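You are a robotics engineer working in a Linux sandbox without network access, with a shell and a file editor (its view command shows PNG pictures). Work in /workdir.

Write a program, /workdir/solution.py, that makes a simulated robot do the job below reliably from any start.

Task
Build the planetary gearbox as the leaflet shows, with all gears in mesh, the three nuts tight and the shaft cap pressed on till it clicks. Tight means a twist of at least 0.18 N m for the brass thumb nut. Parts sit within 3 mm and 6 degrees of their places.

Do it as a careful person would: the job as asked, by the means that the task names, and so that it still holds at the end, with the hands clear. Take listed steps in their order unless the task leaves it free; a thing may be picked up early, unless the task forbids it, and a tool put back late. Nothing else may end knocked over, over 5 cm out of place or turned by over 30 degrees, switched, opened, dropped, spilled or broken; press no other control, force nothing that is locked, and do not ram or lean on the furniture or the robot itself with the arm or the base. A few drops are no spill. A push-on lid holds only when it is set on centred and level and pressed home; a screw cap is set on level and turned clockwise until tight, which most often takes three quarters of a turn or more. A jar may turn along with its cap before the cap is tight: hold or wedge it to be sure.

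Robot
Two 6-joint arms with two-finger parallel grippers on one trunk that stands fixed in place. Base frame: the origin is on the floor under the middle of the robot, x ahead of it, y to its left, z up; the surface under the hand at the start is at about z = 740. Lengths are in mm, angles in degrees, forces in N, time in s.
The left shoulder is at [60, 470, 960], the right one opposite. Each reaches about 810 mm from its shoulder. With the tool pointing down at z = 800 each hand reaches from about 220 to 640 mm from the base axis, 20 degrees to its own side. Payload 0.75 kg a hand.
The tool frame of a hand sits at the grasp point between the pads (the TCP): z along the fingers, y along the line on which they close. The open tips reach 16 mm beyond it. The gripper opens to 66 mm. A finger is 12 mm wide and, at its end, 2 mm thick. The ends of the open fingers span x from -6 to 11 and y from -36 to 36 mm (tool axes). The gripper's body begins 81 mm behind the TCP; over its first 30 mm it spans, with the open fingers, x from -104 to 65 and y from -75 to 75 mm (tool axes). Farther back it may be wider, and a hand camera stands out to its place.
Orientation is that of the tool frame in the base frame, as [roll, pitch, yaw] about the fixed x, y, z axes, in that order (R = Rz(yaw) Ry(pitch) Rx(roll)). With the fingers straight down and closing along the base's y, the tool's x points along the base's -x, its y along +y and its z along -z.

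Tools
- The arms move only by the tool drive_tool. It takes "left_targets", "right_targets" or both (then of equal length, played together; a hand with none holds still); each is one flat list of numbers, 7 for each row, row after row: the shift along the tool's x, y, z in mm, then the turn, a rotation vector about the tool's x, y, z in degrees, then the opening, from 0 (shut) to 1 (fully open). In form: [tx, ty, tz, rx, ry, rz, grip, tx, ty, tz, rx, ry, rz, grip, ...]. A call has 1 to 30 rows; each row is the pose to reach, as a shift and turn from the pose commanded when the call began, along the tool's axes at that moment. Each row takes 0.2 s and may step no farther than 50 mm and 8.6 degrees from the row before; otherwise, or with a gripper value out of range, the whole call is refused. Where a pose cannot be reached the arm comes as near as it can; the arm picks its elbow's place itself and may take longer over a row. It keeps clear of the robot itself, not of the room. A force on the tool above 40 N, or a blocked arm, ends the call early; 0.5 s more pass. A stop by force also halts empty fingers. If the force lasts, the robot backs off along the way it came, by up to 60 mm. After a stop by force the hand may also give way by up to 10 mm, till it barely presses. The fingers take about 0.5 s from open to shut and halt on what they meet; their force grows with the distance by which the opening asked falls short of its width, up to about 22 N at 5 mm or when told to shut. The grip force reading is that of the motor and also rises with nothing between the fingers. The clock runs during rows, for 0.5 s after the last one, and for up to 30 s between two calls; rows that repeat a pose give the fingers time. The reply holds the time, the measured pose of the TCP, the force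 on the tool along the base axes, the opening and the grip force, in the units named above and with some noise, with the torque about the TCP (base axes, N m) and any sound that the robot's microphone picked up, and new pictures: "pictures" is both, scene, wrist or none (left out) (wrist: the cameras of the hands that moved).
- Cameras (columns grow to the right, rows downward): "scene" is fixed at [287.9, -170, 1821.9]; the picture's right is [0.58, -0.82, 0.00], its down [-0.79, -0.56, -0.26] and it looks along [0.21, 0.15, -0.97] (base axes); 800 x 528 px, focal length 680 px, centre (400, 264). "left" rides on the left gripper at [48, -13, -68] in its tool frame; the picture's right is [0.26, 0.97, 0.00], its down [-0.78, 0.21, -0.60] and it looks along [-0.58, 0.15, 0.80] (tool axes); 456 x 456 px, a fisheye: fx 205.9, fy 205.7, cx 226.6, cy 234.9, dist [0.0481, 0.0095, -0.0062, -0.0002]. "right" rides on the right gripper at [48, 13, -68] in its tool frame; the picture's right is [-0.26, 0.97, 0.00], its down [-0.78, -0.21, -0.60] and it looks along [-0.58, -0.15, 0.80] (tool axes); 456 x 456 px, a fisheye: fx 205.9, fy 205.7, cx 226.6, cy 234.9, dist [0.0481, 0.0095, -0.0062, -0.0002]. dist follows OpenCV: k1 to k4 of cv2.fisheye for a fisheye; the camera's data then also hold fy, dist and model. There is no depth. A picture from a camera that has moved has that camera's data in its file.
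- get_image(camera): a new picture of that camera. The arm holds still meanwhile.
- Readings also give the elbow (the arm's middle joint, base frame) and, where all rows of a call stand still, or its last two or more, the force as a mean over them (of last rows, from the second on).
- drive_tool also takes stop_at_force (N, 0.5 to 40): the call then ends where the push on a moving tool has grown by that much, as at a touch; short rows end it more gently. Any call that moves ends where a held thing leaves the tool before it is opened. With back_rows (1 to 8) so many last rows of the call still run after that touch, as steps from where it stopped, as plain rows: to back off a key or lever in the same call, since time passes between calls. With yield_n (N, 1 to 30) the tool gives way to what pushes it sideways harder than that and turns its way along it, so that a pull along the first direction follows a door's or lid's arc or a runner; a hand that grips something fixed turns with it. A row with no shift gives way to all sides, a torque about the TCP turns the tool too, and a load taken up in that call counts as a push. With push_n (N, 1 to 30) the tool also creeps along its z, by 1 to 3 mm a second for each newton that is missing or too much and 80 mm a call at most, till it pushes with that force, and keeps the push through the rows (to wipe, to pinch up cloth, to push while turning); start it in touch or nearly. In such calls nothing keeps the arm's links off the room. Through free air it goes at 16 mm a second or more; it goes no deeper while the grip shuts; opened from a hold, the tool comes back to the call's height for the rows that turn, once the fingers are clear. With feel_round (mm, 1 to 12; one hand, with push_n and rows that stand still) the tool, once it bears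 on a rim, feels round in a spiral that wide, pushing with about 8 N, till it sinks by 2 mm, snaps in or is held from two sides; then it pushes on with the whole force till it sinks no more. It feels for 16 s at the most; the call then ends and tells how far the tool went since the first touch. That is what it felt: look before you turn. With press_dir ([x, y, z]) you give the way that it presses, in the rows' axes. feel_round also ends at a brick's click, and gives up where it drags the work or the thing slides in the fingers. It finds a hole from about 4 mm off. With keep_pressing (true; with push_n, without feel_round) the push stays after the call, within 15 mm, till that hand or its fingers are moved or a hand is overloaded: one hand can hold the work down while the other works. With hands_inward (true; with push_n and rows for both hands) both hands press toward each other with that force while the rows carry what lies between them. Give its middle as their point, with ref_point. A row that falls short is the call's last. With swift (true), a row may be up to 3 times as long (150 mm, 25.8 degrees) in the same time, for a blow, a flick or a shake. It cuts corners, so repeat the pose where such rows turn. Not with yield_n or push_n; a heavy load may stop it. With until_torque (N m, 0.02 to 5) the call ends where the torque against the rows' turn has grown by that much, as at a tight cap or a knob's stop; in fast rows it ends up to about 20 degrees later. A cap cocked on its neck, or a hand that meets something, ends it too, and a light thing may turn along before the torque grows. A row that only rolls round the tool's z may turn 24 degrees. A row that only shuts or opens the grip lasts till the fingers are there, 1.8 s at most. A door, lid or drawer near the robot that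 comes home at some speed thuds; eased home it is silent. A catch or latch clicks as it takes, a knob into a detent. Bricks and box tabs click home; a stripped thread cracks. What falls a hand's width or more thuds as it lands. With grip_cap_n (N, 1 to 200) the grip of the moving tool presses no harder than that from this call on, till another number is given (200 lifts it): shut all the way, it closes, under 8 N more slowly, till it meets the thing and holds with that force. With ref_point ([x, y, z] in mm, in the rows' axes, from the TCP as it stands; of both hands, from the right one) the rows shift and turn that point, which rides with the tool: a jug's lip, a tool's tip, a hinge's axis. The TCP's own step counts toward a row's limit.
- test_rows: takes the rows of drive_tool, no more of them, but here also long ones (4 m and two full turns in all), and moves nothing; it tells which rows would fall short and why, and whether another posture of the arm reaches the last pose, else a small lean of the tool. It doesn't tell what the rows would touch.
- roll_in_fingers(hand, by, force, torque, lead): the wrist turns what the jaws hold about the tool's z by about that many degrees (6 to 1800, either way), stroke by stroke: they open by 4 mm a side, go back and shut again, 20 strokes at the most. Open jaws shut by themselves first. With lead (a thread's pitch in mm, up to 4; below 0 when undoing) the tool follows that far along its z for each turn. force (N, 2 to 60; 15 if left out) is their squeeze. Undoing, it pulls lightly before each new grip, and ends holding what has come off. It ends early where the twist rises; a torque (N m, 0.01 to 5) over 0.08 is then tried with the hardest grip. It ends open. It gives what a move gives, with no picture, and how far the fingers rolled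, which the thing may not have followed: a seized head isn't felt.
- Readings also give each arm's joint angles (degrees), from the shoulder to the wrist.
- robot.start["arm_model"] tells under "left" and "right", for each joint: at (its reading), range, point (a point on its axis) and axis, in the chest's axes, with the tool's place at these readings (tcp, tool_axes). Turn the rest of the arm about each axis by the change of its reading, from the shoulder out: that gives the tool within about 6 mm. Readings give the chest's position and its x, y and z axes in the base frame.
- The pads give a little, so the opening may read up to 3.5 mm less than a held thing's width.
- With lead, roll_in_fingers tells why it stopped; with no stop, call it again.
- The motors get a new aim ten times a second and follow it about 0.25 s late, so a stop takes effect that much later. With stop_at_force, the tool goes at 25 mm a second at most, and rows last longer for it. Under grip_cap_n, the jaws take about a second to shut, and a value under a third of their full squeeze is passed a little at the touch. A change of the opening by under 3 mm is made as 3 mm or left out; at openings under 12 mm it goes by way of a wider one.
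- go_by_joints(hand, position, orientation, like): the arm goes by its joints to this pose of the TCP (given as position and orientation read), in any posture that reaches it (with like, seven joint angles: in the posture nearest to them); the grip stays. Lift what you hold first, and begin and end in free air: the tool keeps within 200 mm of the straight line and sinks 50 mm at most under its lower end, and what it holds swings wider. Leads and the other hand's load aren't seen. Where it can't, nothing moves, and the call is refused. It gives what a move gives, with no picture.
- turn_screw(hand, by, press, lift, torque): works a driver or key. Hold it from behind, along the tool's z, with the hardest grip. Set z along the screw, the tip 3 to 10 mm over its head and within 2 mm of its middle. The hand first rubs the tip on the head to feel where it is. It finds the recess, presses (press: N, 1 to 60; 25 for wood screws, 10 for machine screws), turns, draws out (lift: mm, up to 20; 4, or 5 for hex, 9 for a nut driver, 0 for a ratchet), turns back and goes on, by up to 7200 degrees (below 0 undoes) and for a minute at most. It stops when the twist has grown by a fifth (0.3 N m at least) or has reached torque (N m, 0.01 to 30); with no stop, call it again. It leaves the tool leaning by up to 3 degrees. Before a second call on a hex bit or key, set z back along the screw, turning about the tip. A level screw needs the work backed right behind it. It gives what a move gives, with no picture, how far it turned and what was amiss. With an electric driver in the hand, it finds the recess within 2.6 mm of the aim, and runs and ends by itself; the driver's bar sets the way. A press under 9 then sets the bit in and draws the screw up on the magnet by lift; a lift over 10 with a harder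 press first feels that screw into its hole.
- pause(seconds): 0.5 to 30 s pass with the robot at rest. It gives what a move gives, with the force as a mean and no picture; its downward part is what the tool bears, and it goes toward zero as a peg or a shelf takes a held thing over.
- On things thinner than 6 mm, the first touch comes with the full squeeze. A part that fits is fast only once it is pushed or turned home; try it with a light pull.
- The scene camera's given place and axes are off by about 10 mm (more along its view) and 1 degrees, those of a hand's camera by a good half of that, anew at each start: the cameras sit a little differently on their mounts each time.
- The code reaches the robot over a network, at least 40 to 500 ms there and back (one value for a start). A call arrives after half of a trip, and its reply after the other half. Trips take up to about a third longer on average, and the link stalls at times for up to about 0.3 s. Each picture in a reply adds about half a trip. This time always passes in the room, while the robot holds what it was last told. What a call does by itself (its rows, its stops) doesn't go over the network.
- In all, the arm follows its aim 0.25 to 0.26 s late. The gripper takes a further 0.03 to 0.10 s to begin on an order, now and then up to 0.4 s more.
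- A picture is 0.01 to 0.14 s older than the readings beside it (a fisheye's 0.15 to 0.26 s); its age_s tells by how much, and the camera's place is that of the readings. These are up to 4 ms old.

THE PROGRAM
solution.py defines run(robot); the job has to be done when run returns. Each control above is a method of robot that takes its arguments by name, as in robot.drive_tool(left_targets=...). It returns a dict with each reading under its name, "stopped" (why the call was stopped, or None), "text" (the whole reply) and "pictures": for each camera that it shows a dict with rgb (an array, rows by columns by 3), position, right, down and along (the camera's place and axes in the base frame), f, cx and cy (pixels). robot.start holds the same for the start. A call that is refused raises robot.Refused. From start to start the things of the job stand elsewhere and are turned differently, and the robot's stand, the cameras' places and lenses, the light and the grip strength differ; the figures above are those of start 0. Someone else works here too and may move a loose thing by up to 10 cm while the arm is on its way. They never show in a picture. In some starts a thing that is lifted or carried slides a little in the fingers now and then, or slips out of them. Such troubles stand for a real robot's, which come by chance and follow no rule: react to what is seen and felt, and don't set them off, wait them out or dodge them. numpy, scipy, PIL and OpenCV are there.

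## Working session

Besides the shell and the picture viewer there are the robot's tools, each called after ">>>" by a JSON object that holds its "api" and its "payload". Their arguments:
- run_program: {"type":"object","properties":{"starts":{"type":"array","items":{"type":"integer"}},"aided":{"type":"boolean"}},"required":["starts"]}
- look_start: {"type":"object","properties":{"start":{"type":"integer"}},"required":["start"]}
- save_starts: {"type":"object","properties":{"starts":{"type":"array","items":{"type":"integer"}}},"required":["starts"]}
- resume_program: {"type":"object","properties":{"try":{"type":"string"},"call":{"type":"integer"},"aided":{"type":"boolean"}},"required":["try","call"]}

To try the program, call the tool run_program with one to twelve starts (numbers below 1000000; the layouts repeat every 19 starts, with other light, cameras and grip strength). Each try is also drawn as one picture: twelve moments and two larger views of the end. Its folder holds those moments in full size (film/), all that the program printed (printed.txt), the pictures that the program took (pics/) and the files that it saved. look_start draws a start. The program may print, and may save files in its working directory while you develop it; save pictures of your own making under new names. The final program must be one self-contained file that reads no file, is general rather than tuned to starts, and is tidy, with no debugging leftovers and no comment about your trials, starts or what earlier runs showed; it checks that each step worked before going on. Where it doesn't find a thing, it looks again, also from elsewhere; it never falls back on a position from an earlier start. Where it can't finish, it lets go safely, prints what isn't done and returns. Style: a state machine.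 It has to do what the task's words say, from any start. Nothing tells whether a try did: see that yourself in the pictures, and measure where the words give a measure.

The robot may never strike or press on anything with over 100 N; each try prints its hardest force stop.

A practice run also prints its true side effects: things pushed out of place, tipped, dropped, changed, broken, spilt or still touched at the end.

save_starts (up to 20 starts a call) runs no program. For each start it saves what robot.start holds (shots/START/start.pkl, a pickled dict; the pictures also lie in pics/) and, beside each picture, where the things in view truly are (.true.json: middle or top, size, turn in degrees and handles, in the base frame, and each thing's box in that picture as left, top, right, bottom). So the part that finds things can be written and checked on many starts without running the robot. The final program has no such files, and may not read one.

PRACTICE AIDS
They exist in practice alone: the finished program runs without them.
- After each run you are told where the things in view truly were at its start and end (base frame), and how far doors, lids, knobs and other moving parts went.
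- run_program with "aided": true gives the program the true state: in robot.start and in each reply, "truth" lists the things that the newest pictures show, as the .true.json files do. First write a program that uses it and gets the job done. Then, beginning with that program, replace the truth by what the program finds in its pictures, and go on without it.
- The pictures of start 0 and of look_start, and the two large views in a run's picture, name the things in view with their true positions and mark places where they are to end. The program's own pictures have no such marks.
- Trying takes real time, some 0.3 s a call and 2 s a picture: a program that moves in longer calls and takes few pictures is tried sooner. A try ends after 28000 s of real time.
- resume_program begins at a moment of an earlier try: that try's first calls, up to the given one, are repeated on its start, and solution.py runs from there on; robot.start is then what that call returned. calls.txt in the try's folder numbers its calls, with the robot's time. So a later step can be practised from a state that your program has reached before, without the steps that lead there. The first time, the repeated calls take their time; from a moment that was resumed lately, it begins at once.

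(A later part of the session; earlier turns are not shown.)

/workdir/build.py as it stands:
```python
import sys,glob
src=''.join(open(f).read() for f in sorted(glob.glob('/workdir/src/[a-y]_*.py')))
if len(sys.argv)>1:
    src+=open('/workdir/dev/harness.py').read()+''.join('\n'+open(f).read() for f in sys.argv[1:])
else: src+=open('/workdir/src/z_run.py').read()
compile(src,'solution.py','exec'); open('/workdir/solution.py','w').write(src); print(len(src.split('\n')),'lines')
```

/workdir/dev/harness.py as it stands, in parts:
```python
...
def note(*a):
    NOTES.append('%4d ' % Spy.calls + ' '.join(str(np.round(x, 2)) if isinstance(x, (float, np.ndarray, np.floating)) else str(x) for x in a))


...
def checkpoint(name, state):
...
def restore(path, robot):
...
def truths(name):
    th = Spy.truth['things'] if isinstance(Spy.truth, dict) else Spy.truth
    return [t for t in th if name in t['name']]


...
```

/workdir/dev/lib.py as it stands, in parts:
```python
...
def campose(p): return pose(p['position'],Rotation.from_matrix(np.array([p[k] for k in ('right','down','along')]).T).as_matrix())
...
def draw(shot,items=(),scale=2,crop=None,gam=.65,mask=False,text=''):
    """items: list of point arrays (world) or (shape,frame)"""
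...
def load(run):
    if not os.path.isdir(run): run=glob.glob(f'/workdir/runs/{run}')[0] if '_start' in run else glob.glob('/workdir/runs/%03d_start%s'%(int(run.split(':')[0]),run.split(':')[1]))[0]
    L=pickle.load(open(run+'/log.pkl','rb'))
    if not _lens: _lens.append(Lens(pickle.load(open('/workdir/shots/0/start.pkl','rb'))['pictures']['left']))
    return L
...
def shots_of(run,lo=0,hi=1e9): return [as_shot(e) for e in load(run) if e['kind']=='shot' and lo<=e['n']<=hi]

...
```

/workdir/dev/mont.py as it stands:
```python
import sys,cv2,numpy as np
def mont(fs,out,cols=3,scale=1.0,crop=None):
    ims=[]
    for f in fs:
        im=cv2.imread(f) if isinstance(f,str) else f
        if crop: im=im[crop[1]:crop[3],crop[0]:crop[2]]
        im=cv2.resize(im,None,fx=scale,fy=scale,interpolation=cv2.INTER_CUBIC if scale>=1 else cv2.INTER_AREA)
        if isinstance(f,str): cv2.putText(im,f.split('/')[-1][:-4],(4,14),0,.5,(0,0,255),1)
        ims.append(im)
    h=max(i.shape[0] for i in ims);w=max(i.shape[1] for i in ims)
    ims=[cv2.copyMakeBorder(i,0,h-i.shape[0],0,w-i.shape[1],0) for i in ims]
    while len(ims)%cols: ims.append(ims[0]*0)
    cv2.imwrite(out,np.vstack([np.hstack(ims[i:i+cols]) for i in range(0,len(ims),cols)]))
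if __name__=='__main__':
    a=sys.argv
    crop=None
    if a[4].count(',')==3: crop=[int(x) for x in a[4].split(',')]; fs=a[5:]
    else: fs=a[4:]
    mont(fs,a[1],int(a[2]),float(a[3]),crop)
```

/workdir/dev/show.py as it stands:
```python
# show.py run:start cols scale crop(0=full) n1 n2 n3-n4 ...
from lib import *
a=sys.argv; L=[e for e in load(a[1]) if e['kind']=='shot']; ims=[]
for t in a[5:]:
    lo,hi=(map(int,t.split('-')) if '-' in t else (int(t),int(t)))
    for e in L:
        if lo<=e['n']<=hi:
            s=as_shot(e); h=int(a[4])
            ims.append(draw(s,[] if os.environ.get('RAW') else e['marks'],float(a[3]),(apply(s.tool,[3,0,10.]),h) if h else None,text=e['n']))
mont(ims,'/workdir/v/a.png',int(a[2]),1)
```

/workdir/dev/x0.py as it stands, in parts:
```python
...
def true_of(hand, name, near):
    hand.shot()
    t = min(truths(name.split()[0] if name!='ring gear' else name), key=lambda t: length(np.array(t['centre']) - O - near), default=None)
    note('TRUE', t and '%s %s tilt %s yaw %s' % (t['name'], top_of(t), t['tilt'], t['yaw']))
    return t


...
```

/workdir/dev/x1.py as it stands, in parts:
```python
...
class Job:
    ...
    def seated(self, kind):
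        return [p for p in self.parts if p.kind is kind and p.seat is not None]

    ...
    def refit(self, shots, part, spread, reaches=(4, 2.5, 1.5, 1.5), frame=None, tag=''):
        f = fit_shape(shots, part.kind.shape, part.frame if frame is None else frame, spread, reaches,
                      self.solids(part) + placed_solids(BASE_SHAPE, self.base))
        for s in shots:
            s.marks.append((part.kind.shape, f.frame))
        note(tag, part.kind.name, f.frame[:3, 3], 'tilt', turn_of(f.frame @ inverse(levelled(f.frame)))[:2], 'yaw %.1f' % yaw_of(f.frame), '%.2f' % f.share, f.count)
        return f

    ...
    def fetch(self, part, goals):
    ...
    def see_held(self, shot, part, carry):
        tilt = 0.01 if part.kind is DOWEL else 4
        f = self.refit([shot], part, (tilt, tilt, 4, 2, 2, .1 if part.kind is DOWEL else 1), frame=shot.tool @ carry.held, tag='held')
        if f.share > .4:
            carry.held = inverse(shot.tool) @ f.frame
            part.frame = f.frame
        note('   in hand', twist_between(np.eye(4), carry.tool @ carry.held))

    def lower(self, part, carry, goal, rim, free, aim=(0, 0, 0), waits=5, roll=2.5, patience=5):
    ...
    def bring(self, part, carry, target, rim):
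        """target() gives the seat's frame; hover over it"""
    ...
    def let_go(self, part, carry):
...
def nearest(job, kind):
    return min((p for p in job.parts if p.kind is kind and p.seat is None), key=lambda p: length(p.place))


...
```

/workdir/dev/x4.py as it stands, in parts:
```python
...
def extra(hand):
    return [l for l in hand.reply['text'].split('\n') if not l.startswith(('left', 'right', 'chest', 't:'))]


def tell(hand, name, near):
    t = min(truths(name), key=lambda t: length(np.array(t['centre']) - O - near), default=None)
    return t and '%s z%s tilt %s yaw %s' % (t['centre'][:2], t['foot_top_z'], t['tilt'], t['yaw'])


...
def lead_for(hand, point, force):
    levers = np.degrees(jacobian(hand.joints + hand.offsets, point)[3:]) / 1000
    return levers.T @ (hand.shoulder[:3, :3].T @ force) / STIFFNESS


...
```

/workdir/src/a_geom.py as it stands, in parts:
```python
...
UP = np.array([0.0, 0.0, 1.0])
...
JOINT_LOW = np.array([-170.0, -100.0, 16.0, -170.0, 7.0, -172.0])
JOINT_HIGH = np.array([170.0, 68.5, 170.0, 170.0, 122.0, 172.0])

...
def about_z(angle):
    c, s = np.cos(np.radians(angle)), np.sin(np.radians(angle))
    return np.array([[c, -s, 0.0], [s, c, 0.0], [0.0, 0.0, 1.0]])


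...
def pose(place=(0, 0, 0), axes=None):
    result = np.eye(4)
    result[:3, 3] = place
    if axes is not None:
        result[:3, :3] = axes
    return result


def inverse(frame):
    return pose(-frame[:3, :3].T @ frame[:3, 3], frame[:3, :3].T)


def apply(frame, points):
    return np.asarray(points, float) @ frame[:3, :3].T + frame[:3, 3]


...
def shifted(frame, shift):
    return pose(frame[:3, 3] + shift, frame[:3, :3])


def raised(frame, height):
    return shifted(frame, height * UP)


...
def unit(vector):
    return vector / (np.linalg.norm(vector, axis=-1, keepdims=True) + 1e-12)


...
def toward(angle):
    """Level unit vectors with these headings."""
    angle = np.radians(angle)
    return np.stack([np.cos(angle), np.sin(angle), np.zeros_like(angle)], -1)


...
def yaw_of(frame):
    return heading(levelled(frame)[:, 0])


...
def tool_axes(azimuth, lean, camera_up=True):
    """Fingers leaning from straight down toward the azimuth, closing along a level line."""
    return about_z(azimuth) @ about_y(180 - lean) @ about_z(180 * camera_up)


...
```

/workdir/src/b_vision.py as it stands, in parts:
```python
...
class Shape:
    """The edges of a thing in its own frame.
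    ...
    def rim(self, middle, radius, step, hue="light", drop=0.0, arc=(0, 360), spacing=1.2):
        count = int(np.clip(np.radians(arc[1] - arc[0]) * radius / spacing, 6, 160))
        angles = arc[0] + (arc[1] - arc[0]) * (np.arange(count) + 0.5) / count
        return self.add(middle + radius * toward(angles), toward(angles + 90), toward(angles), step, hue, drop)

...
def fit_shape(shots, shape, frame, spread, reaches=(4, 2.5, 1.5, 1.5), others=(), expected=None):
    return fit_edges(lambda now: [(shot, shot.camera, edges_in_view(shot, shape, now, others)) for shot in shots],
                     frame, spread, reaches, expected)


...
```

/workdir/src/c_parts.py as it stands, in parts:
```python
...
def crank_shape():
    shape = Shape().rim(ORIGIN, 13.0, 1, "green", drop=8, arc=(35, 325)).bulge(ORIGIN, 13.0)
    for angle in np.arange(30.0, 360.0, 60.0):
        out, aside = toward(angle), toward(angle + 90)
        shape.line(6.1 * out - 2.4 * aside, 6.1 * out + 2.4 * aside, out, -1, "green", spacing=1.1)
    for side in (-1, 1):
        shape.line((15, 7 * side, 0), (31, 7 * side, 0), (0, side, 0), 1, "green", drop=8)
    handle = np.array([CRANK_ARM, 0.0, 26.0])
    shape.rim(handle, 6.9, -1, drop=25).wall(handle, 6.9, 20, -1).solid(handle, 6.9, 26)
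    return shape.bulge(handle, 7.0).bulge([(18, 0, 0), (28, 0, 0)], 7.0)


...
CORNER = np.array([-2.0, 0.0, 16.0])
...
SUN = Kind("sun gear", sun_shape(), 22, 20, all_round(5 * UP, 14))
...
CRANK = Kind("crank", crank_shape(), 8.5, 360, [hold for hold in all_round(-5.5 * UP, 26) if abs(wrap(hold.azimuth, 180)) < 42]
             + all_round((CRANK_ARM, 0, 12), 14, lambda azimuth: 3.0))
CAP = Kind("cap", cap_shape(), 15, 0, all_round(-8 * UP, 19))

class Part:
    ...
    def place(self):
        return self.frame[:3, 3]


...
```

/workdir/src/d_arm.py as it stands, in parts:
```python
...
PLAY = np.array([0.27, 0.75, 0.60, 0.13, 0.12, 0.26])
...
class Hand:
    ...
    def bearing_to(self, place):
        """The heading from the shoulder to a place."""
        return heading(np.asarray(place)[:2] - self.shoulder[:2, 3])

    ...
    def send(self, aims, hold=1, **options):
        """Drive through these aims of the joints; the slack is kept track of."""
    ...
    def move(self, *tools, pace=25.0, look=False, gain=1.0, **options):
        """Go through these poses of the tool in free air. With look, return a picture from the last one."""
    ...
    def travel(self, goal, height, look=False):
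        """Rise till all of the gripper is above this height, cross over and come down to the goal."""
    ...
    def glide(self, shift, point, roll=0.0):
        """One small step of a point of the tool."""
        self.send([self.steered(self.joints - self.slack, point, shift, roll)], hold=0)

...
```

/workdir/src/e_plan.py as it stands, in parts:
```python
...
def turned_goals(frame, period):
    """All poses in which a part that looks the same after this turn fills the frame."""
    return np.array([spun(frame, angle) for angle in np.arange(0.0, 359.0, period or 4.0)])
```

View /workdir/v/a.png

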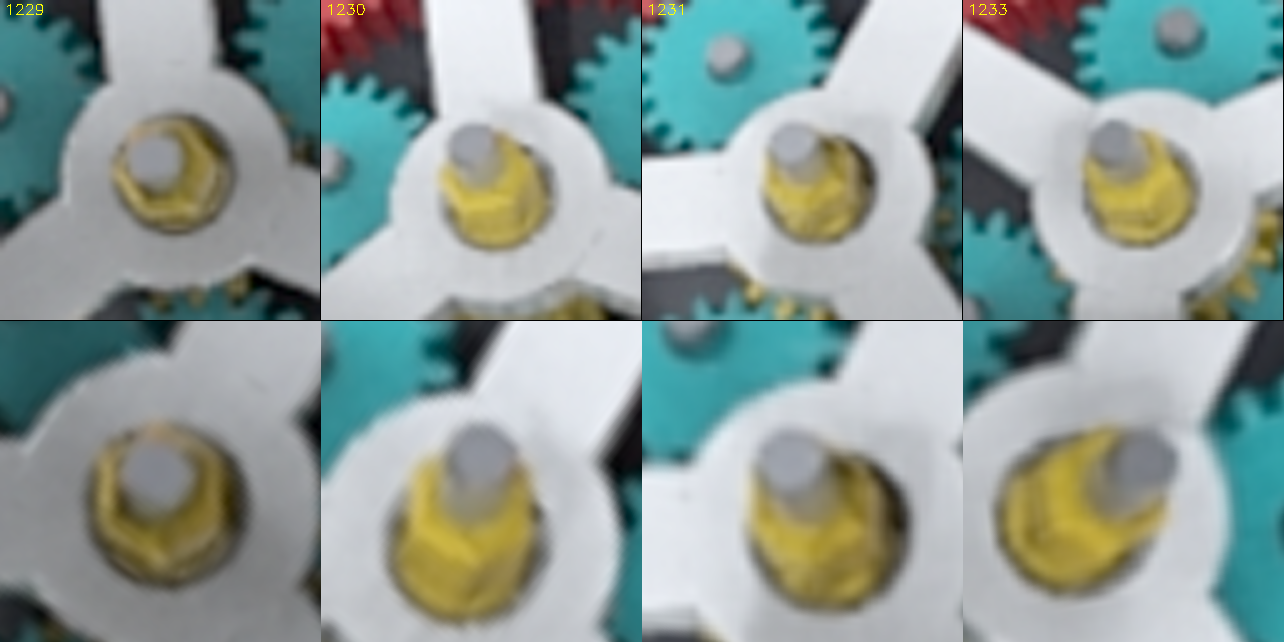

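```bash
cd /workdir
cat > dev/x2.py <<'E'
def main(robot):
    job = restore('/workdir/runs/040_start0/cp_viewed.pkl', robot)
    JOINT_HIGH[1] = 72.5
    part = nearest(job, CRANK)
    target = lambda: job.base @ pose(55 * UP, about_z(30))
    CRANK.period = 60
    goals = turned_goals(target(), 60)
    CRANK.period = 360
    carry = job.carry = job.fetch(part, goals)
    checkpoint('crank_held', job)
    hand = carry.hand
    note('hold', carry.hold.point, carry.hold.azimuth, 'goal yaw', yaw_of(carry.goal))
    yaw = yaw_of(inverse(job.base) @ carry.goal)
    sun = job.seated(SUN)[0]
    def target():
        return pose(np.r_[sun.place[:2], 53], about_z(yaw + yaw_of(job.base)))
    for attempt in range(3):
        goal = job.bring(part, carry, target, 21)
        shot = hand.move(raised(goal @ inverse(carry.held), 25), look=True)
        f = fit_shape([shot], Shape().rim(39 * UP, 3.1, 1, "steel", spacing=0.6), sun.frame, (.01, .01, .01, 2, 2, .01))
        note('pin', f.frame[:3, 3], f.share, f.count, 'sun', sun.place)
        rise = job.lower(part, carry, goal, 13, 0)
        job.see_held(hand.shot(), part, carry)
        true_of(hand, 'crank', goal[:3, 3]); note(tell(hand, 'sun', np.zeros(3)))
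        if rise < 6: break
        hand.move(raised(hand.tool, 8), pace=8)
    part.seat, part.frame = 0, goal
    shots = job.let_go(part, carry)
    part.frame = job.refit(shots, part, (2, 2, 4, 1, 1, 4), tag='result').frame
    true_of(hand, 'crank', goal[:3, 3])
    checkpoint('crank', job)
E
python3 build.py dev/x0.py dev/x1.py dev/x3.py dev/x4.py dev/x2.py
```

```text
1637 lines
```

>>> {"api": "resume_program", "payload": {"try": "040_start0", "call": 1233, "aided": true}}

```text
start 0: the program ran to its end; ended at 1706 s after 58 calls; force stops 0; side effects: none; picture: runs/041_start0/film.png
truly, at the start (base frame, mm): steel dowel middle [430.0, 150.0, 763.0], turned -90.0 degrees; planet gear middle [440.0, 395.0, 759.0], turned -90.0 degrees; steel dowel middle [488.0, 150.0, 763.0], turned -90.0 degrees; planet gear middle [445.0, 207.0, 755.0], turned -16.0 degrees; steel dowel middle [546.0, 150.0, 763.0], turned -90.0 degrees; planet gear middle [376.0, 145.0, 753.0], turned 53.0 degrees; blue bearing middle [510.0, 400.0, 757.0], turned -90.0 degrees; blue bearing middle [510.0, 340.0, 757.0], turned -90.0 degrees; blue bearing middle [510.0, 280.0, 757.0], turned -90.0 degrees; blue bearing middle [510.0, 220.0, 757.0], turned -90.0 degrees; sun gear middle [640.0, 210.0, 780.0], turned -90.0 degrees; ring gear middle [645.0, 360.0, 760.0], turned 148.0 degrees; three-armed cover middle [601.0, -320.0, 761.0], turned -90.0 degrees; hand crank middle [686.0, -87.0, 765.0], turned 92.0 degrees; brass thumb nut middle [435.0, -140.0, 758.0], turned -90.0 degrees; brass thumb nut middle [435.0, -205.0, 758.0], turned -90.0 degrees
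truly, at the end (base frame, mm): steel dowel middle [505.0, -20.0, 775.0], turned -118.0 degrees; planet gear middle [504.0, -20.0, 778.0], turned -81.0 degrees; steel dowel middle [502.0, 43.0, 775.0], turned -79.0 degrees; planet gear middle [502.0, 43.0, 778.0], turned 38.0 degrees; steel dowel middle [557.0, 14.0, 775.0], turned -87.0 degrees; planet gear middle [557.0, 14.0, 778.0], turned -159.0 degrees; sun gear middle [521.0, 12.0, 792.0], turned -86.0 degrees; ring gear middle [522.0, 13.0, 778.0], turned 118.0 degrees; three-armed cover middle [502.0, 11.0, 797.0], turned -87.0 degrees; hand crank middle [503.0, 22.0, 820.0], turned 154.0 degrees; brass thumb nut middle [562.0, -50.0, 809.0], turned -119.0 degrees; brass thumb nut middle [435.0, -205.0, 758.0], turned -90.0 degrees; brass thumb nut middle [393.0, -274.0, 755.0], turned 119.0 degrees; shaft cap middle [441.0, -440.0, 747.0], turned 43.0 degrees; gearbox base middle [521.0, 13.0, 779.0], turned -87.0 degrees; gearbox kit board middle [545.0, 10.0, 752.0], turned -90.0 degrees
calls 1291 real 145 cpu 1
```

```bash
cd /workdir && cut -c1-420 runs/041_start0/notes.txt
```

```text
1236 inspect crank [ 160.98 -114.56   -3.32] tilt [-0.87 -0.79] yaw 92.4 0.78 246
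1236 level crank [ 161.17 -114.51   -3.79] tilt [-0. -0.] yaw 92.8 0.79 251
1236 carry right 9.49 lean 47.0 az 42.75 103.29 [ 31.  70.  39.  21.  25. 154.] [38. 59. 49. 50. 59. 93.] cpu 0.24
1238 near crank [ 161.85 -114.49   -3.78] tilt [-0. -0.] yaw 92.5 0.56 47
1247 at grasp [-0.46  0.8  -1.21] 8
1248 gripped G [160.1 -73.2   7.3] F [-0.4 -1.   3.2] gap 14.3  []
1250 held crank [ 157.15 -118.14   32.57] tilt [0.34 1.84] yaw 91.8 0.44 27
1250    in hand [ 0.53  0.07 -1.69 -0.07  0.71  1.76]
1250 checkpoint crank_held
1250 hold [40.  0. 12.] 310.0 goal yaw 153.27
1251 held crank [  2.79 -25.57  96.9 ] tilt [-0.05  2.07] yaw 154.3 0.38 24
1251    in hand [ 0.53  0.07 -1.69 -0.07  0.71  1.76]
1251 base [ 0.27  0.13  2.71 -4.51  3.07  0.11] 0.89 150
1253 held crank [-4.25  2.27 82.9 ] tilt [-0.75  1.13] yaw 153.0 0.38 24
1253    in hand [ 0.53  0.07 -1.69 -0.07  0.71  1.76]
1253 base [ 0.4   0.13  2.68 -4.69  2.79 -0.18] 0.91 128
1254 pin [-4.08  3.12 25.92] 0.0 0 sun [-4.08  3.12 25.92]
1284 lowered to 1.1 steps 30 owed 6.7 22.8(1.7 -0.2) 19.2(0.2 0.0) 18.6(-0.6 -0.2) 17.0(-0.8 -0.0) 15.0(-0.5 0.0) 12.1(0.3 0.2) 12.0(-0.0 -0.4) 11.6(0.2 -0.5) 11.5(-0.0 -1.1) J 10.6(-0.8 -0.5) J 10.5(0.8 0.5) J 10.0(-1.0 -1.5) J 9.0(1.2 -0.1) J 8.7(0.5 -0.5) J 8.1(1.0 -1.0) J 7.9(1.6 -0.3) J 7.4(0.7 -1.7) J 6.5(2.0 0.4) J 6.1(1.4 0.1) J 5.8(0.9 -0.5) J 5.7(1.0 -0.6) J 5.3(0.5 -1.5) J 4.5(0.7 -0.7) J 3.2(0.7 0.2) J 2.
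1285 held crank [-4.47  3.47 53.71] tilt [-2.04 -1.78] yaw 152.2 0.42 22
1285    in hand [-0.21 -0.6  -2.45  0.09  0.43  1.82]
1286 TRUE hand crank [-21.   12.   90.5] tilt 13 yaw 157.0
1286 [522.0, 12.0] z[761.0, 823.0] tilt 1 yaw -84.0
1289 base [ 0.45  0.34  3.06 -3.53  2.46 -0.28] 0.85 277
1290 base [ 0.66  0.22  2.85 -3.96  2.8  -0.55] 0.79 302
1290 result crank [-4.79  3.05 56.  ] tilt [-2.03 -3.35] yaw 153.9 0.76 229
1291 TRUE hand crank [-22.   12.   84.5] tilt 6 yaw 154.0
1291 checkpoint crank
```

```bash
cd /workdir/dev && RAW=1 python3 show.py 41:0 4 2 80 1236 1238 1248 1251 1253 1254 1285 1289 1290 && python3 - <<'E'
from lib import *
L=load('41:0')
for e in L:
    if e['kind']=='shot' and e['n'] in (1235,1291):
        print([t for t in e['truth'] if 'crank' in t['name']] if isinstance(e['truth'],list) else [t for t in e['truth']['things'] if 'crank' in t['name']])
E
```

```text
[{'name': 'hand crank', 'centre': [686.0, -86.0, 765.0], 'size': [61.0, 28.0, 35.0], 'yaw': 92.0, 'tilt': 0, 'foot_top_z': [748.0, 783.0]}]
[{'name': 'hand crank', 'centre': [503.0, 22.0, 820.0], 'size': [61.0, 28.0, 35.0], 'yaw': 154.0, 'tilt': 6, 'foot_top_z': [799.0, 841.0]}]
```

View /workdir/v/a.png

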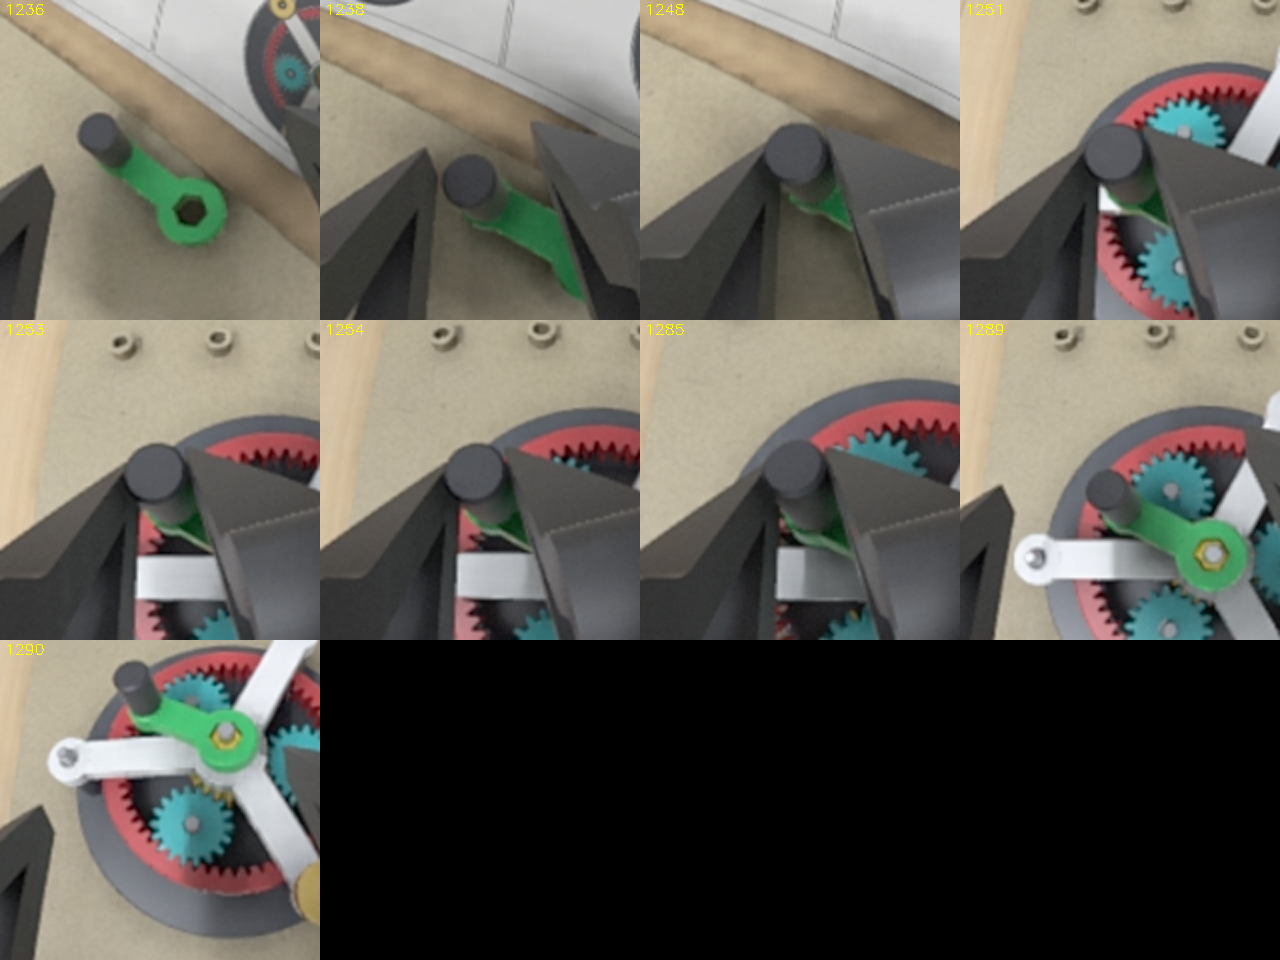

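```bash
cd /workdir
sed -i 's/for angle in np.arange(30.0, 360.0, 60.0):/for angle in np.arange(0.0, 360.0, 60.0):/' src/c_parts.py
sed -i 's/JOINT_HIGH = np.array(\[170.0, 68.5/JOINT_HIGH = np.array([170.0, 72.5/' src/a_geom.py
cat > dev/x2.py <<'E'
def main(robot):
    job = restore('/workdir/runs/041_start0/cp_crank.pkl', robot)
    hand = job.hands[1]
    part = nearest(job, CAP)
    hand.opening = 66
    for back, swing, h in ((50, 20, 70), (0, 20, 30), (30, 60, 35), (60, 20, 30)):
        az = hand.bearing_to(part.place) + swing
        axes = tool_axes(az, 35)
        shot = hand.travel(pose(part.place + h * UP - back * toward(az) - axes @ CORNER, axes), 90 if h > 50 else 25, look=True)
        shot.marks.append(part.place)
        note(truths('cap'))
    checkpoint('capview', job)
E
python3 build.py dev/x0.py dev/x1.py dev/x3.py dev/x4.py dev/x2.py
```

```text
1618 lines
```

>>> {"api": "resume_program", "payload": {"try": "041_start0", "call": 1291, "aided": true}}

```text
start 0: the program ran to its end; ended at 1719 s after 4 calls; force stops 0; side effects: none; picture: runs/042_start0/film.png
truly, at the start (base frame, mm): steel dowel middle [430.0, 150.0, 763.0], turned -90.0 degrees; planet gear middle [440.0, 395.0, 759.0], turned -90.0 degrees; steel dowel middle [488.0, 150.0, 763.0], turned -90.0 degrees; planet gear middle [445.0, 207.0, 755.0], turned -16.0 degrees; steel dowel middle [546.0, 150.0, 763.0], turned -90.0 degrees; planet gear middle [376.0, 145.0, 753.0], turned 53.0 degrees; blue bearing middle [510.0, 400.0, 757.0], turned -90.0 degrees; blue bearing middle [510.0, 340.0, 757.0], turned -90.0 degrees; blue bearing middle [510.0, 280.0, 757.0], turned -90.0 degrees; blue bearing middle [510.0, 220.0, 757.0], turned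 -90.0 degrees; sun gear middle [640.0, 210.0, 780.0], turned -90.0 degrees; ring gear middle [645.0, 360.0, 760.0], turned 148.0 degrees; three-armed cover middle [601.0, -320.0, 761.0], turned -90.0 degrees; hand crank middle [686.0, -87.0, 765.0], turned 92.0 degrees; brass thumb nut middle [435.0, -140.0, 758.0], turned -90.0 degrees; brass thumb nut middle [435.0, -205.0, 758.0], turned -90.0 degrees
truly, at the end (base frame, mm): planet gear middle [504.0, -20.0, 778.0], turned -81.0 degrees; planet gear middle [502.0, 43.0, 778.0], turned 38.0 degrees; planet gear middle [557.0, 14.0, 778.0], turned -159.0 degrees; sun gear middle [521.0, 12.0, 792.0], turned -86.0 degrees; ring gear middle [522.0, 13.0, 778.0], turned 118.0 degrees; three-armed cover middle [502.0, 11.0, 797.0], turned -87.0 degrees; hand crank middle [503.0, 22.0, 820.0], turned 154.0 degrees; brass thumb nut middle [562.0, -50.0, 809.0], turned -119.0 degrees; brass thumb nut middle [435.0, -205.0, 758.0], turned -90.0 degrees; brass thumb nut middle [393.0, -274.0, 755.0], turned 119.0 degrees; shaft cap middle [441.0, -440.0, 747.0], turned 43.0 degrees
calls 1295 real 6 cpu 1
```

```bash
cd /workdir && cut -c1-220 runs/042_start0/notes.txt; cd dev; python3 - <<'E'
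from lib import *
S=shots_of('42:0')
mont([draw(s,[],3,(s.e['marks'][-1],50),text='%d'%s.n) for s in S],'/workdir/v/a.png',4,1)
E
```

```text
1292 [{'name': 'shaft cap', 'centre': [441.0, -440.0, 747.0], 'size': [19.0, 19.0, 15.0], 'yaw': 43.0, 'tilt': 0, 'foot_top_z': [740.0, 755.0]}]
1293 [{'name': 'shaft cap', 'centre': [441.0, -440.0, 747.0], 'size': [19.0, 19.0, 15.0], 'yaw': 43.0, 'tilt': 0, 'foot_top_z': [740.0, 755.0]}]
1294 [{'name': 'shaft cap', 'centre': [441.0, -440.0, 747.0], 'size': [19.0, 19.0, 15.0], 'yaw': 43.0, 'tilt': 0, 'foot_top_z': [740.0, 755.0]}]
1295 [{'name': 'shaft cap', 'centre': [441.0, -440.0, 747.0], 'size': [19.0, 19.0, 15.0], 'yaw': 43.0, 'tilt': 0, 'foot_top_z': [740.0, 755.0]}]
1295 checkpoint capview
```

View /workdir/v/a.png

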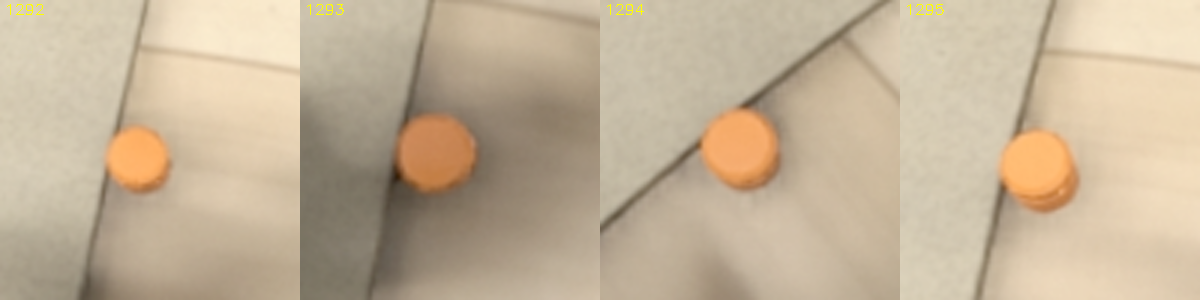

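```bash
cd /workdir && sed -i 's/CAP = Kind("cap", cap_shape(), 15, 0, all_round(-8 \* UP, 19))/CAP = Kind("cap", cap_shape(), 15, 0, all_round(-6 * UP, 19))/' src/c_parts.py && cat > dev/x2.py <<'E'
def main(robot):
    job = restore('/workdir/runs/042_start0/cp_capview.pkl', robot)
    part = nearest(job, CAP)
    part.frame = pose(np.array([441, -440, 755]) - O)
    sun = job.seated(SUN)[0]
    target = lambda: pose(np.r_[job.seated(CRANK)[0].place[:2], 73])
    carry = job.carry = job.fetch(part, turned_goals(target(), 0))
    hand = carry.hand
    checkpoint('cap_held', job)
    goal = job.bring(part, carry, target, 8)
    rise = job.lower(part, carry, goal, 8, 0, patience=3)
    job.see_held(hand.shot(), part, carry)
    note(truths('cap'), tell(hand, 'sun', np.zeros(3)), tell(hand, 'crank', np.zeros(3)), extra(hand))
    part.seat = 0
    shots = job.let_go(part, carry)
    part.frame = job.refit(shots, part, (2, 2, 4, 1, 1, 4), tag='result').frame
    note(truths('cap'))
    checkpoint('cap_on', job)
    axes = tool_axes(hand.bearing_to(part.place) + 15, 25)
    tool = pose(part.place + 1.5 * UP - axes @ (-3, 0, 16), axes)
    hand.opening = 4
    hand.move(raised(tool, 40)); hand.move(raised(tool, 10), pace=12)
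    spot = apply(tool, CORNER)
    owed = 0
    for _ in range(12):
        miss = spot - apply(hand.tool, CORNER)
        if owed > 3: break
        down = max(1.6, -.5 * miss[2])
        hand.glide(np.r_[.6 * miss[:2] * (miss[2] < -1.5), -down], CORNER)
        sunk = (spot - apply(hand.tool, CORNER))[2] - miss[2]
        owed = max(0, owed + down - sunk) if miss[2] + sunk > -2.5 else 0
    note('touch', miss, hand.force)
    for F in range(8, 33, 4):
        lead = lead_for(hand, CORNER, -F * UP)
        lead += np.sign(lead) * PLAY * (abs(lead) > .2)
        hand.send([hand.joints + (lead - hand.slack) / 2, hand.joints + lead], hold=1)
        note(F, apply(hand.tool, CORNER) - spot, hand.force, extra(hand))
        if 'click' in hand.reply['text'] or hand.reply['stopped']: break
    hand.send([hand.joints - hand.slack * k for k in (.75, .5, .25, 0)])
    hand.move(raised(hand.tool, 20))
    hand.opening = 66
    shots = [hand.move(shifted(hand.tool, s), look=True) for s in (10 * UP, -50 * unit(hand.tool[:3, 2] * (1, 1, 0)))]
    part.frame = job.refit(shots, part, (2, 2, 4, 1, 1, 4), tag='result').frame
    note(truths('cap'), tell(hand, 'sun', np.zeros(3)), tell(hand, 'crank', np.zeros(3)))
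E
python3 build.py dev/x0.py dev/x1.py dev/x3.py dev/x4.py dev/x2.py
```

```text
1650 lines
```

>>> {"api": "resume_program", "payload": {"try": "042_start0", "call": 1295, "aided": true}}

```text
start 0: the program ran to its end; ended at 1792 s after 47 calls; force stops 1, the hardest at 40 N; side effects: none; picture: runs/043_start0/film.png
truly, at the start (base frame, mm): steel dowel middle [430.0, 150.0, 763.0], turned -90.0 degrees; planet gear middle [440.0, 395.0, 759.0], turned -90.0 degrees; steel dowel middle [488.0, 150.0, 763.0], turned -90.0 degrees; planet gear middle [445.0, 207.0, 755.0], turned -16.0 degrees; steel dowel middle [546.0, 150.0, 763.0], turned -90.0 degrees; planet gear middle [376.0, 145.0, 753.0], turned 53.0 degrees; blue bearing middle [510.0, 400.0, 757.0], turned -90.0 degrees; blue bearing middle [510.0, 340.0, 757.0], turned -90.0 degrees; blue bearing middle [510.0, 280.0, 757.0], turned -90.0 degrees; blue bearing middle [510.0, 220.0, 757.0], turned -90.0 degrees; sun gear middle [640.0, 210.0, 780.0], turned -90.0 degrees; ring gear middle [645.0, 360.0, 760.0], turned 148.0 degrees; three-armed cover middle [601.0, -320.0, 761.0], turned -90.0 degrees; hand crank middle [686.0, -87.0, 765.0], turned 92.0 degrees; brass thumb nut middle [435.0, -140.0, 758.0], turned -90.0 degrees; brass thumb nut middle [435.0, -205.0, 758.0], turned -90.0 degrees
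truly, at the end (base frame, mm): steel dowel middle [505.0, -20.0, 775.0], turned -118.0 degrees; planet gear middle [504.0, -20.0, 778.0], turned -81.0 degrees; steel dowel middle [502.0, 43.0, 775.0], turned -80.0 degrees; planet gear middle [502.0, 43.0, 778.0], turned 38.0 degrees; steel dowel middle [557.0, 14.0, 775.0], turned -88.0 degrees; planet gear middle [557.0, 14.0, 778.0], turned -159.0 degrees; sun gear middle [521.0, 12.0, 792.0], turned -86.0 degrees; ring gear middle [521.0, 13.0, 778.0], turned 118.0 degrees; three-armed cover middle [502.0, 11.0, 797.0], turned -87.0 degrees; hand crank middle [504.0, 22.0, 819.0], turned 154.0 degrees; brass thumb nut middle [562.0, -50.0, 809.0], turned -119.0 degrees; brass thumb nut middle [435.0, -205.0, 758.0], turned -90.0 degrees; brass thumb nut middle [393.0, -274.0, 755.0], turned 119.0 degrees; shaft cap middle [521.0, 13.0, 822.0], turned 111.0 degrees; gearbox base middle [521.0, 13.0, 779.0], turned -87.0 degrees; gearbox kit board middle [545.0, 10.0, 752.0], turned -90.0 degrees
calls 1342 real 63 cpu 2
```

```bash
cd /workdir && cut -c1-420 runs/043_start0/notes.txt
```

```text
1297 inspect cap [ -87.96 -448.64   -3.44] tilt [5.04 1.27] yaw -0.1 0.92 120
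1297 carry right 4.47 lean 28.0 az -50.88 13.0 [ 16.  26. 124. -50.  28. -63.] [  52.   58.   42.  -20.   57. -132.] cpu 0.42
1300 near cap [ -87.59 -448.27   -3.41] tilt [5.04 1.27] yaw -0.1 0.67 38
1307 at grasp [-0.72  1.19  1.31] 7
1308 gripped G [ -86.4 -449.6  -11.3] F [-0.6  0.1  3.7] gap 18.1  []
1310 held cap [ -87.62 -448.11   41.91] tilt [2.2  1.27] yaw -0.1 0.90 47
1310    in hand [-2.76 -0.69  0.71 -1.27  1.46  2.08]
1310 checkpoint cap_held
1311 held cap [-26.78  -5.62  94.77] tilt [-0.02 -2.61] yaw 68.0 0.81 44
1311    in hand [-4.76 -2.79  0.74 -1.22  1.61  2.41]
1311 base [ 0.23  0.1   3.1  -3.93  1.9  -0.04] 0.83 291
1313 held cap [-4.45  0.97 79.45] tilt [-1.67 -1.6 ] yaw 67.6 0.72 39
1313    in hand [-6.87 -2.44  0.68 -1.09  2.06  2.61]
1313 base [ 0.21  0.1   3.03 -3.02  2.91 -0.15] 0.79 252
1317 lowered to -1.0 steps 4 owed 0.4 6.7(-0.4 2.5) 5.5(-2.0 0.9) 4.0(0.0 0.5) 0.3(0.3 0.4) -1.0(-0.4 -0.6) [ 0.93  2.13 -0.01]
1318 held cap [-4.29  3.92 71.86] tilt [-1.13 -1.36] yaw 68.0 0.70 38
1318    in hand [-6.23 -1.91  0.66 -1.18  2.09  2.7 ]
1318 [{'name': 'shaft cap', 'centre': [520.0, 13.0, 823.0], 'size': [19.0, 19.0, 15.0], 'yaw': 111.0, 'tilt': 0, 'foot_top_z': [816.0, 831.0]}] [521.0, 13.0] z[761.0, 824.0] tilt 2 yaw -86.0 [504.0, 22.0] z[799.0, 840.0] tilt 6 yaw 154.0 []
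1321 base [ 0.16  0.14  3.14 -3.22  2.52  3.45] 0.81 295
1322 base [ 0.15  0.12  3.16 -3.91  0.96  2.59] 0.08 21
1322 result cap [-3.81  4.22 77.64] tilt [-1.15 -1.67] yaw 68.1 0.45 59
1322 [{'name': 'shaft cap', 'centre': [520.0, 14.0, 824.0], 'size': [19.0, 19.0, 15.0], 'yaw': 112.0, 'tilt': 2, 'foot_top_z': [816.0, 832.0]}]
1322 checkpoint cap_on
1331 touch [0.85 0.58 4.98] [ 1.8  -0.02  1.3 ]
1332 8 [ 0.01 -2.27 -7.28] [ 6.43  4.61 12.92] ['heard: snap']
1333 12 [-0.66 -3.41 -7.48] [ 5.22  4.2  16.72] []
1334 16 [-1.   -3.92 -7.67] [ 3.93  4.79 20.32] []
1335 20 [-1.22 -3.91 -7.77] [11.15  9.62 26.14] []
1336 24 [-1.27 -3.91 -7.97] [11.07 11.8  30.05] []
1337 28 [-1.2  -3.65 -8.07] [12.07 12.77 35.26] []
1338 32 [-1.21 -3.12 -6.57] [-1.2 -0.2  2. ] ['stops so far: 1, the hardest at 40 N', 'stopped in row 2 (right hand): the force on the tool passed its limit at 40 N (the readings are from after the stop); the commanded pose is now the measured one']
1342 result cap [-4.01  2.79 70.68] tilt [-1.84 -0.18] yaw 68.1 0.73 95
1342 [{'name': 'shaft cap', 'centre': [521.0, 13.0, 822.0], 'size': [19.0, 19.0, 15.0], 'yaw': 111.0, 'tilt': 1, 'foot_top_z': [815.0, 830.0]}] [521.0, 12.0] z[761.0, 823.0] tilt 1 yaw -86.0 [504.0, 22.0] z[799.0, 840.0] tilt 5 yaw 154.0
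```

```bash
cd /workdir
cd dev && python3 show.py 43:0 3 1 0 1319-1322 1341 1342 && grep -n "^132[012]" ../runs/043_start0/calls.txt | cut -c1-200; python3 - <<'E'
from lib import *
for e in load('43:0'):
    if e['kind']=='call' and 1319<=e['n']<=1323: print(e['n'],e['r']['t'],e['r']['right_position'],e['r']['right_joint angles'],len(e['k']['right_targets'])//7)
    if e['kind']=='shot' and 1319<=e['n']<=1323: print('   shot',e['joints'])
E
```

```text
1320:1320 1759.4 s drive_tool
1321:1321 1760.6 s drive_tool
1322:1322 1762.3 s drive_tool
1319 1757.7 [513.1, 17.1, 834.0] [51.0, 66.1, 0.0, 25.8, -14.3, 69.0, -137.1] 3
   shot [  51.02   65.54   27.02  -14.34   68.32 -136.83]
1320 1759.4 [513.0, 17.7, 859.8] [51.0, 65.2, 0.0, 22.8, -13.9, 72.3, -137.8] 5
1321 1760.6 [508.4, 12.4, 854.1] [51.0, 66.8, 0.0, 20.2, -13.6, 75.9, -138.9] 3
   shot [  51.03   65.7    22.38  -13.67   74.81 -138.55]
1322 1762.3 [455.5, 1.3, 861.5] [54.6, 48.9, 0.0, 53.8, -16.5, 61.7, -130.9] 5
   shot [  54.67   48.62   54.4   -16.56   61.32 -130.67]
1323 1769.1 [495.5, 10.5, 881.4] [47.4, 51.8, 0.0, 44.7, 1.5, 60.6, 77.7] 30
```

View /workdir/v/a.png

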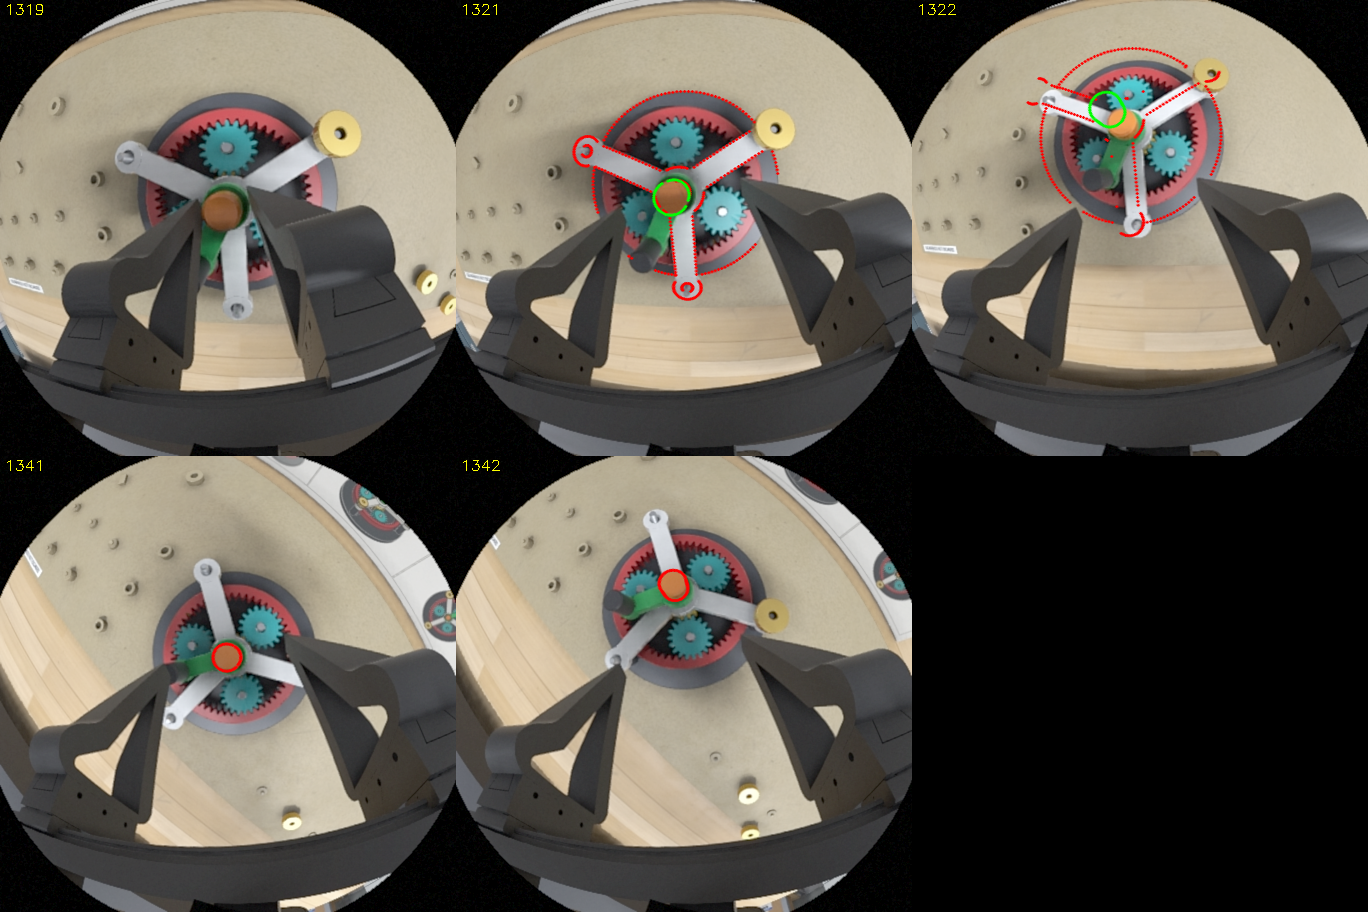

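```bash
cd /workdir && for r in 020 021 022 025 026 027 028; do d=$(ls -d runs/${r}_start* | head -1); echo "== $d"; awk '/^def main/{p=1} p' $d/solution.py | grep -v -e restore -e '^$' | cut -c1-220 | head -14; done; cd dev; python3 - <<'E'
from lib import *
s=pickle.load(open('/workdir/shots/0/start.pkl','rb')); p=s['pictures']['scene']; C=campose(p)
def w(u,v,z=740):
    r=C[:3,:3]@[(u-p['cx'])/p['f'],(v-p['cy'])/p['f'],1]; return (C[:3,3]+r*(z-C[2,3])/r[2]).round()
for n,uv in dict(table_near_l=(48,170),table_near_r=(540,527),table_far_r=(800,290),table_r2=(655,527),table_l=(188,2),board1=(583,478),board2=(680,312),board3=(255,45),board4=(160,180),leaf1=(370,95),leaf2=(572,222)).items(): print(n,w(*uv))
E
```

```text
== runs/020_start0
def main(robot):
    hand = job.hands[0]
    hand.opening = 10
    point = CORNER + np.array([-4, 0, 5.])
    res = {}
    for place, az, lean in (((0, 10, 85), -70, 37), ((36, 0, 85), -27, 40), ((-60, 130, 60), -70, 35), ((-18, -30, 85), -80, 42)):
        goal = pose(place, tool_axes(az, lean))
        hand.travel(raised(goal, 30), 80)
        out = toward(hand.bearing_to(place)); aside = np.cross(UP, out)
        for dither, gain in ((0, .5), (0, .9), (.7, .4), (.7, .7)):
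            hand.move(shifted(goal, 40 * UP))
            hand.move(shifted(goal, 25 * UP), pace=10)
            hand.move(shifted(goal, 15 * UP), pace=10)
            log = []
== runs/021_start0
def main(robot):
    truth_parts(job, 0)
    for k in range(3):
        trial(job, DOWEL, k, lambda: job.base @ pose(SOCKETS[k] + 33.4 * UP), 11.6, 1.5, 4)
    for k in range(3):
        trial(job, BEARING, k, lambda: over(job, DOWEL, k, 22.3), 18.1, 3, 4)
    trial(job, BEARING, 3, lambda: job.base @ pose(9.3 * UP), 7, 1, 4)
== runs/022_start0
def main(robot):
    trial(job, BEARING, 3, lambda: job.base @ pose(9.3 * UP), 7, 4, 2, 6)
    trial(job, SUN, 0, lambda: job.base @ pose(27.8 * UP), 6, 1.5, 2)
== runs/025_start0
def main(robot):
    for k in range(3):
        seat_it(job, PLANET, k, lambda: planet_goal(job, k), 14, 2.5, 4, (0, 5, 10, -5, 0))
== runs/026_start0
def main(robot):
    seat_it(job, RING, 0, lambda: ring_goal(job), 15, 2.5, 3, 2, roll=0.6)
== runs/027_start0
def main(robot):
    seat_it(job, COVER, 0, lambda: job.base @ pose(43 * UP, about_z(60)), 20, 1.5, 3, 2, roll=0.6)
    k = 2
    part = nearest(job, NUT)
    target = lambda: job.base @ pose(POSTS[k] + (STUD_TOP + 12) * UP)
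    carry = job.fetch(part, turned_goals(target(), 0))
    goal = job.bring(part, carry, target, 2)
    job.carry, job.goal = carry, goal
    checkpoint('nut_hover', job)
    job.lower(part, carry, goal, 2, -8, roll=1)
    true_of(carry.hand, 'nut', goal[:3, 3])
    checkpoint('nut_on', job)
== runs/028_start0
def main(robot):
    carry = job.carry; hand = carry.hand
    part = min((p for p in job.parts if p.kind is NUT), key=lambda p: -p.place[2])
    job.base = pose((-6, 2, 0), about_z(3))
    hand.move(raised(hand.tool, 8), pace=8)
    target = lambda: job.base @ pose(POSTS[2] + (STUD_TOP + 12) * UP)
    for k in range(3):
        goal = job.bring(part, carry, target, 2)
        rise = job.lower(part, carry, goal, 2, -8, roll=1)
        true_of(carry.hand, 'nut', goal[:3, 3])
        if rise < .5: break
        hand.move(raised(hand.tool, 8), pace=8)
    job.goal = goal
    checkpoint('nut_on', job)
table_near_l [312. 585. 740.]
table_near_r [ 314. -408.  740.]
table_far_r [ 865. -560.  740.]
table_r2 [ 413. -548.  740.]
table_l [705. 603. 740.]
board1 [ 410. -424.  740.]
board2 [ 720. -418.  740.]
board3 [706. 447. 740.]
board4 [409. 416. 740.]
leaf1 [745. 219. 740.]
leaf2 [ 750. -195.  740.]
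```

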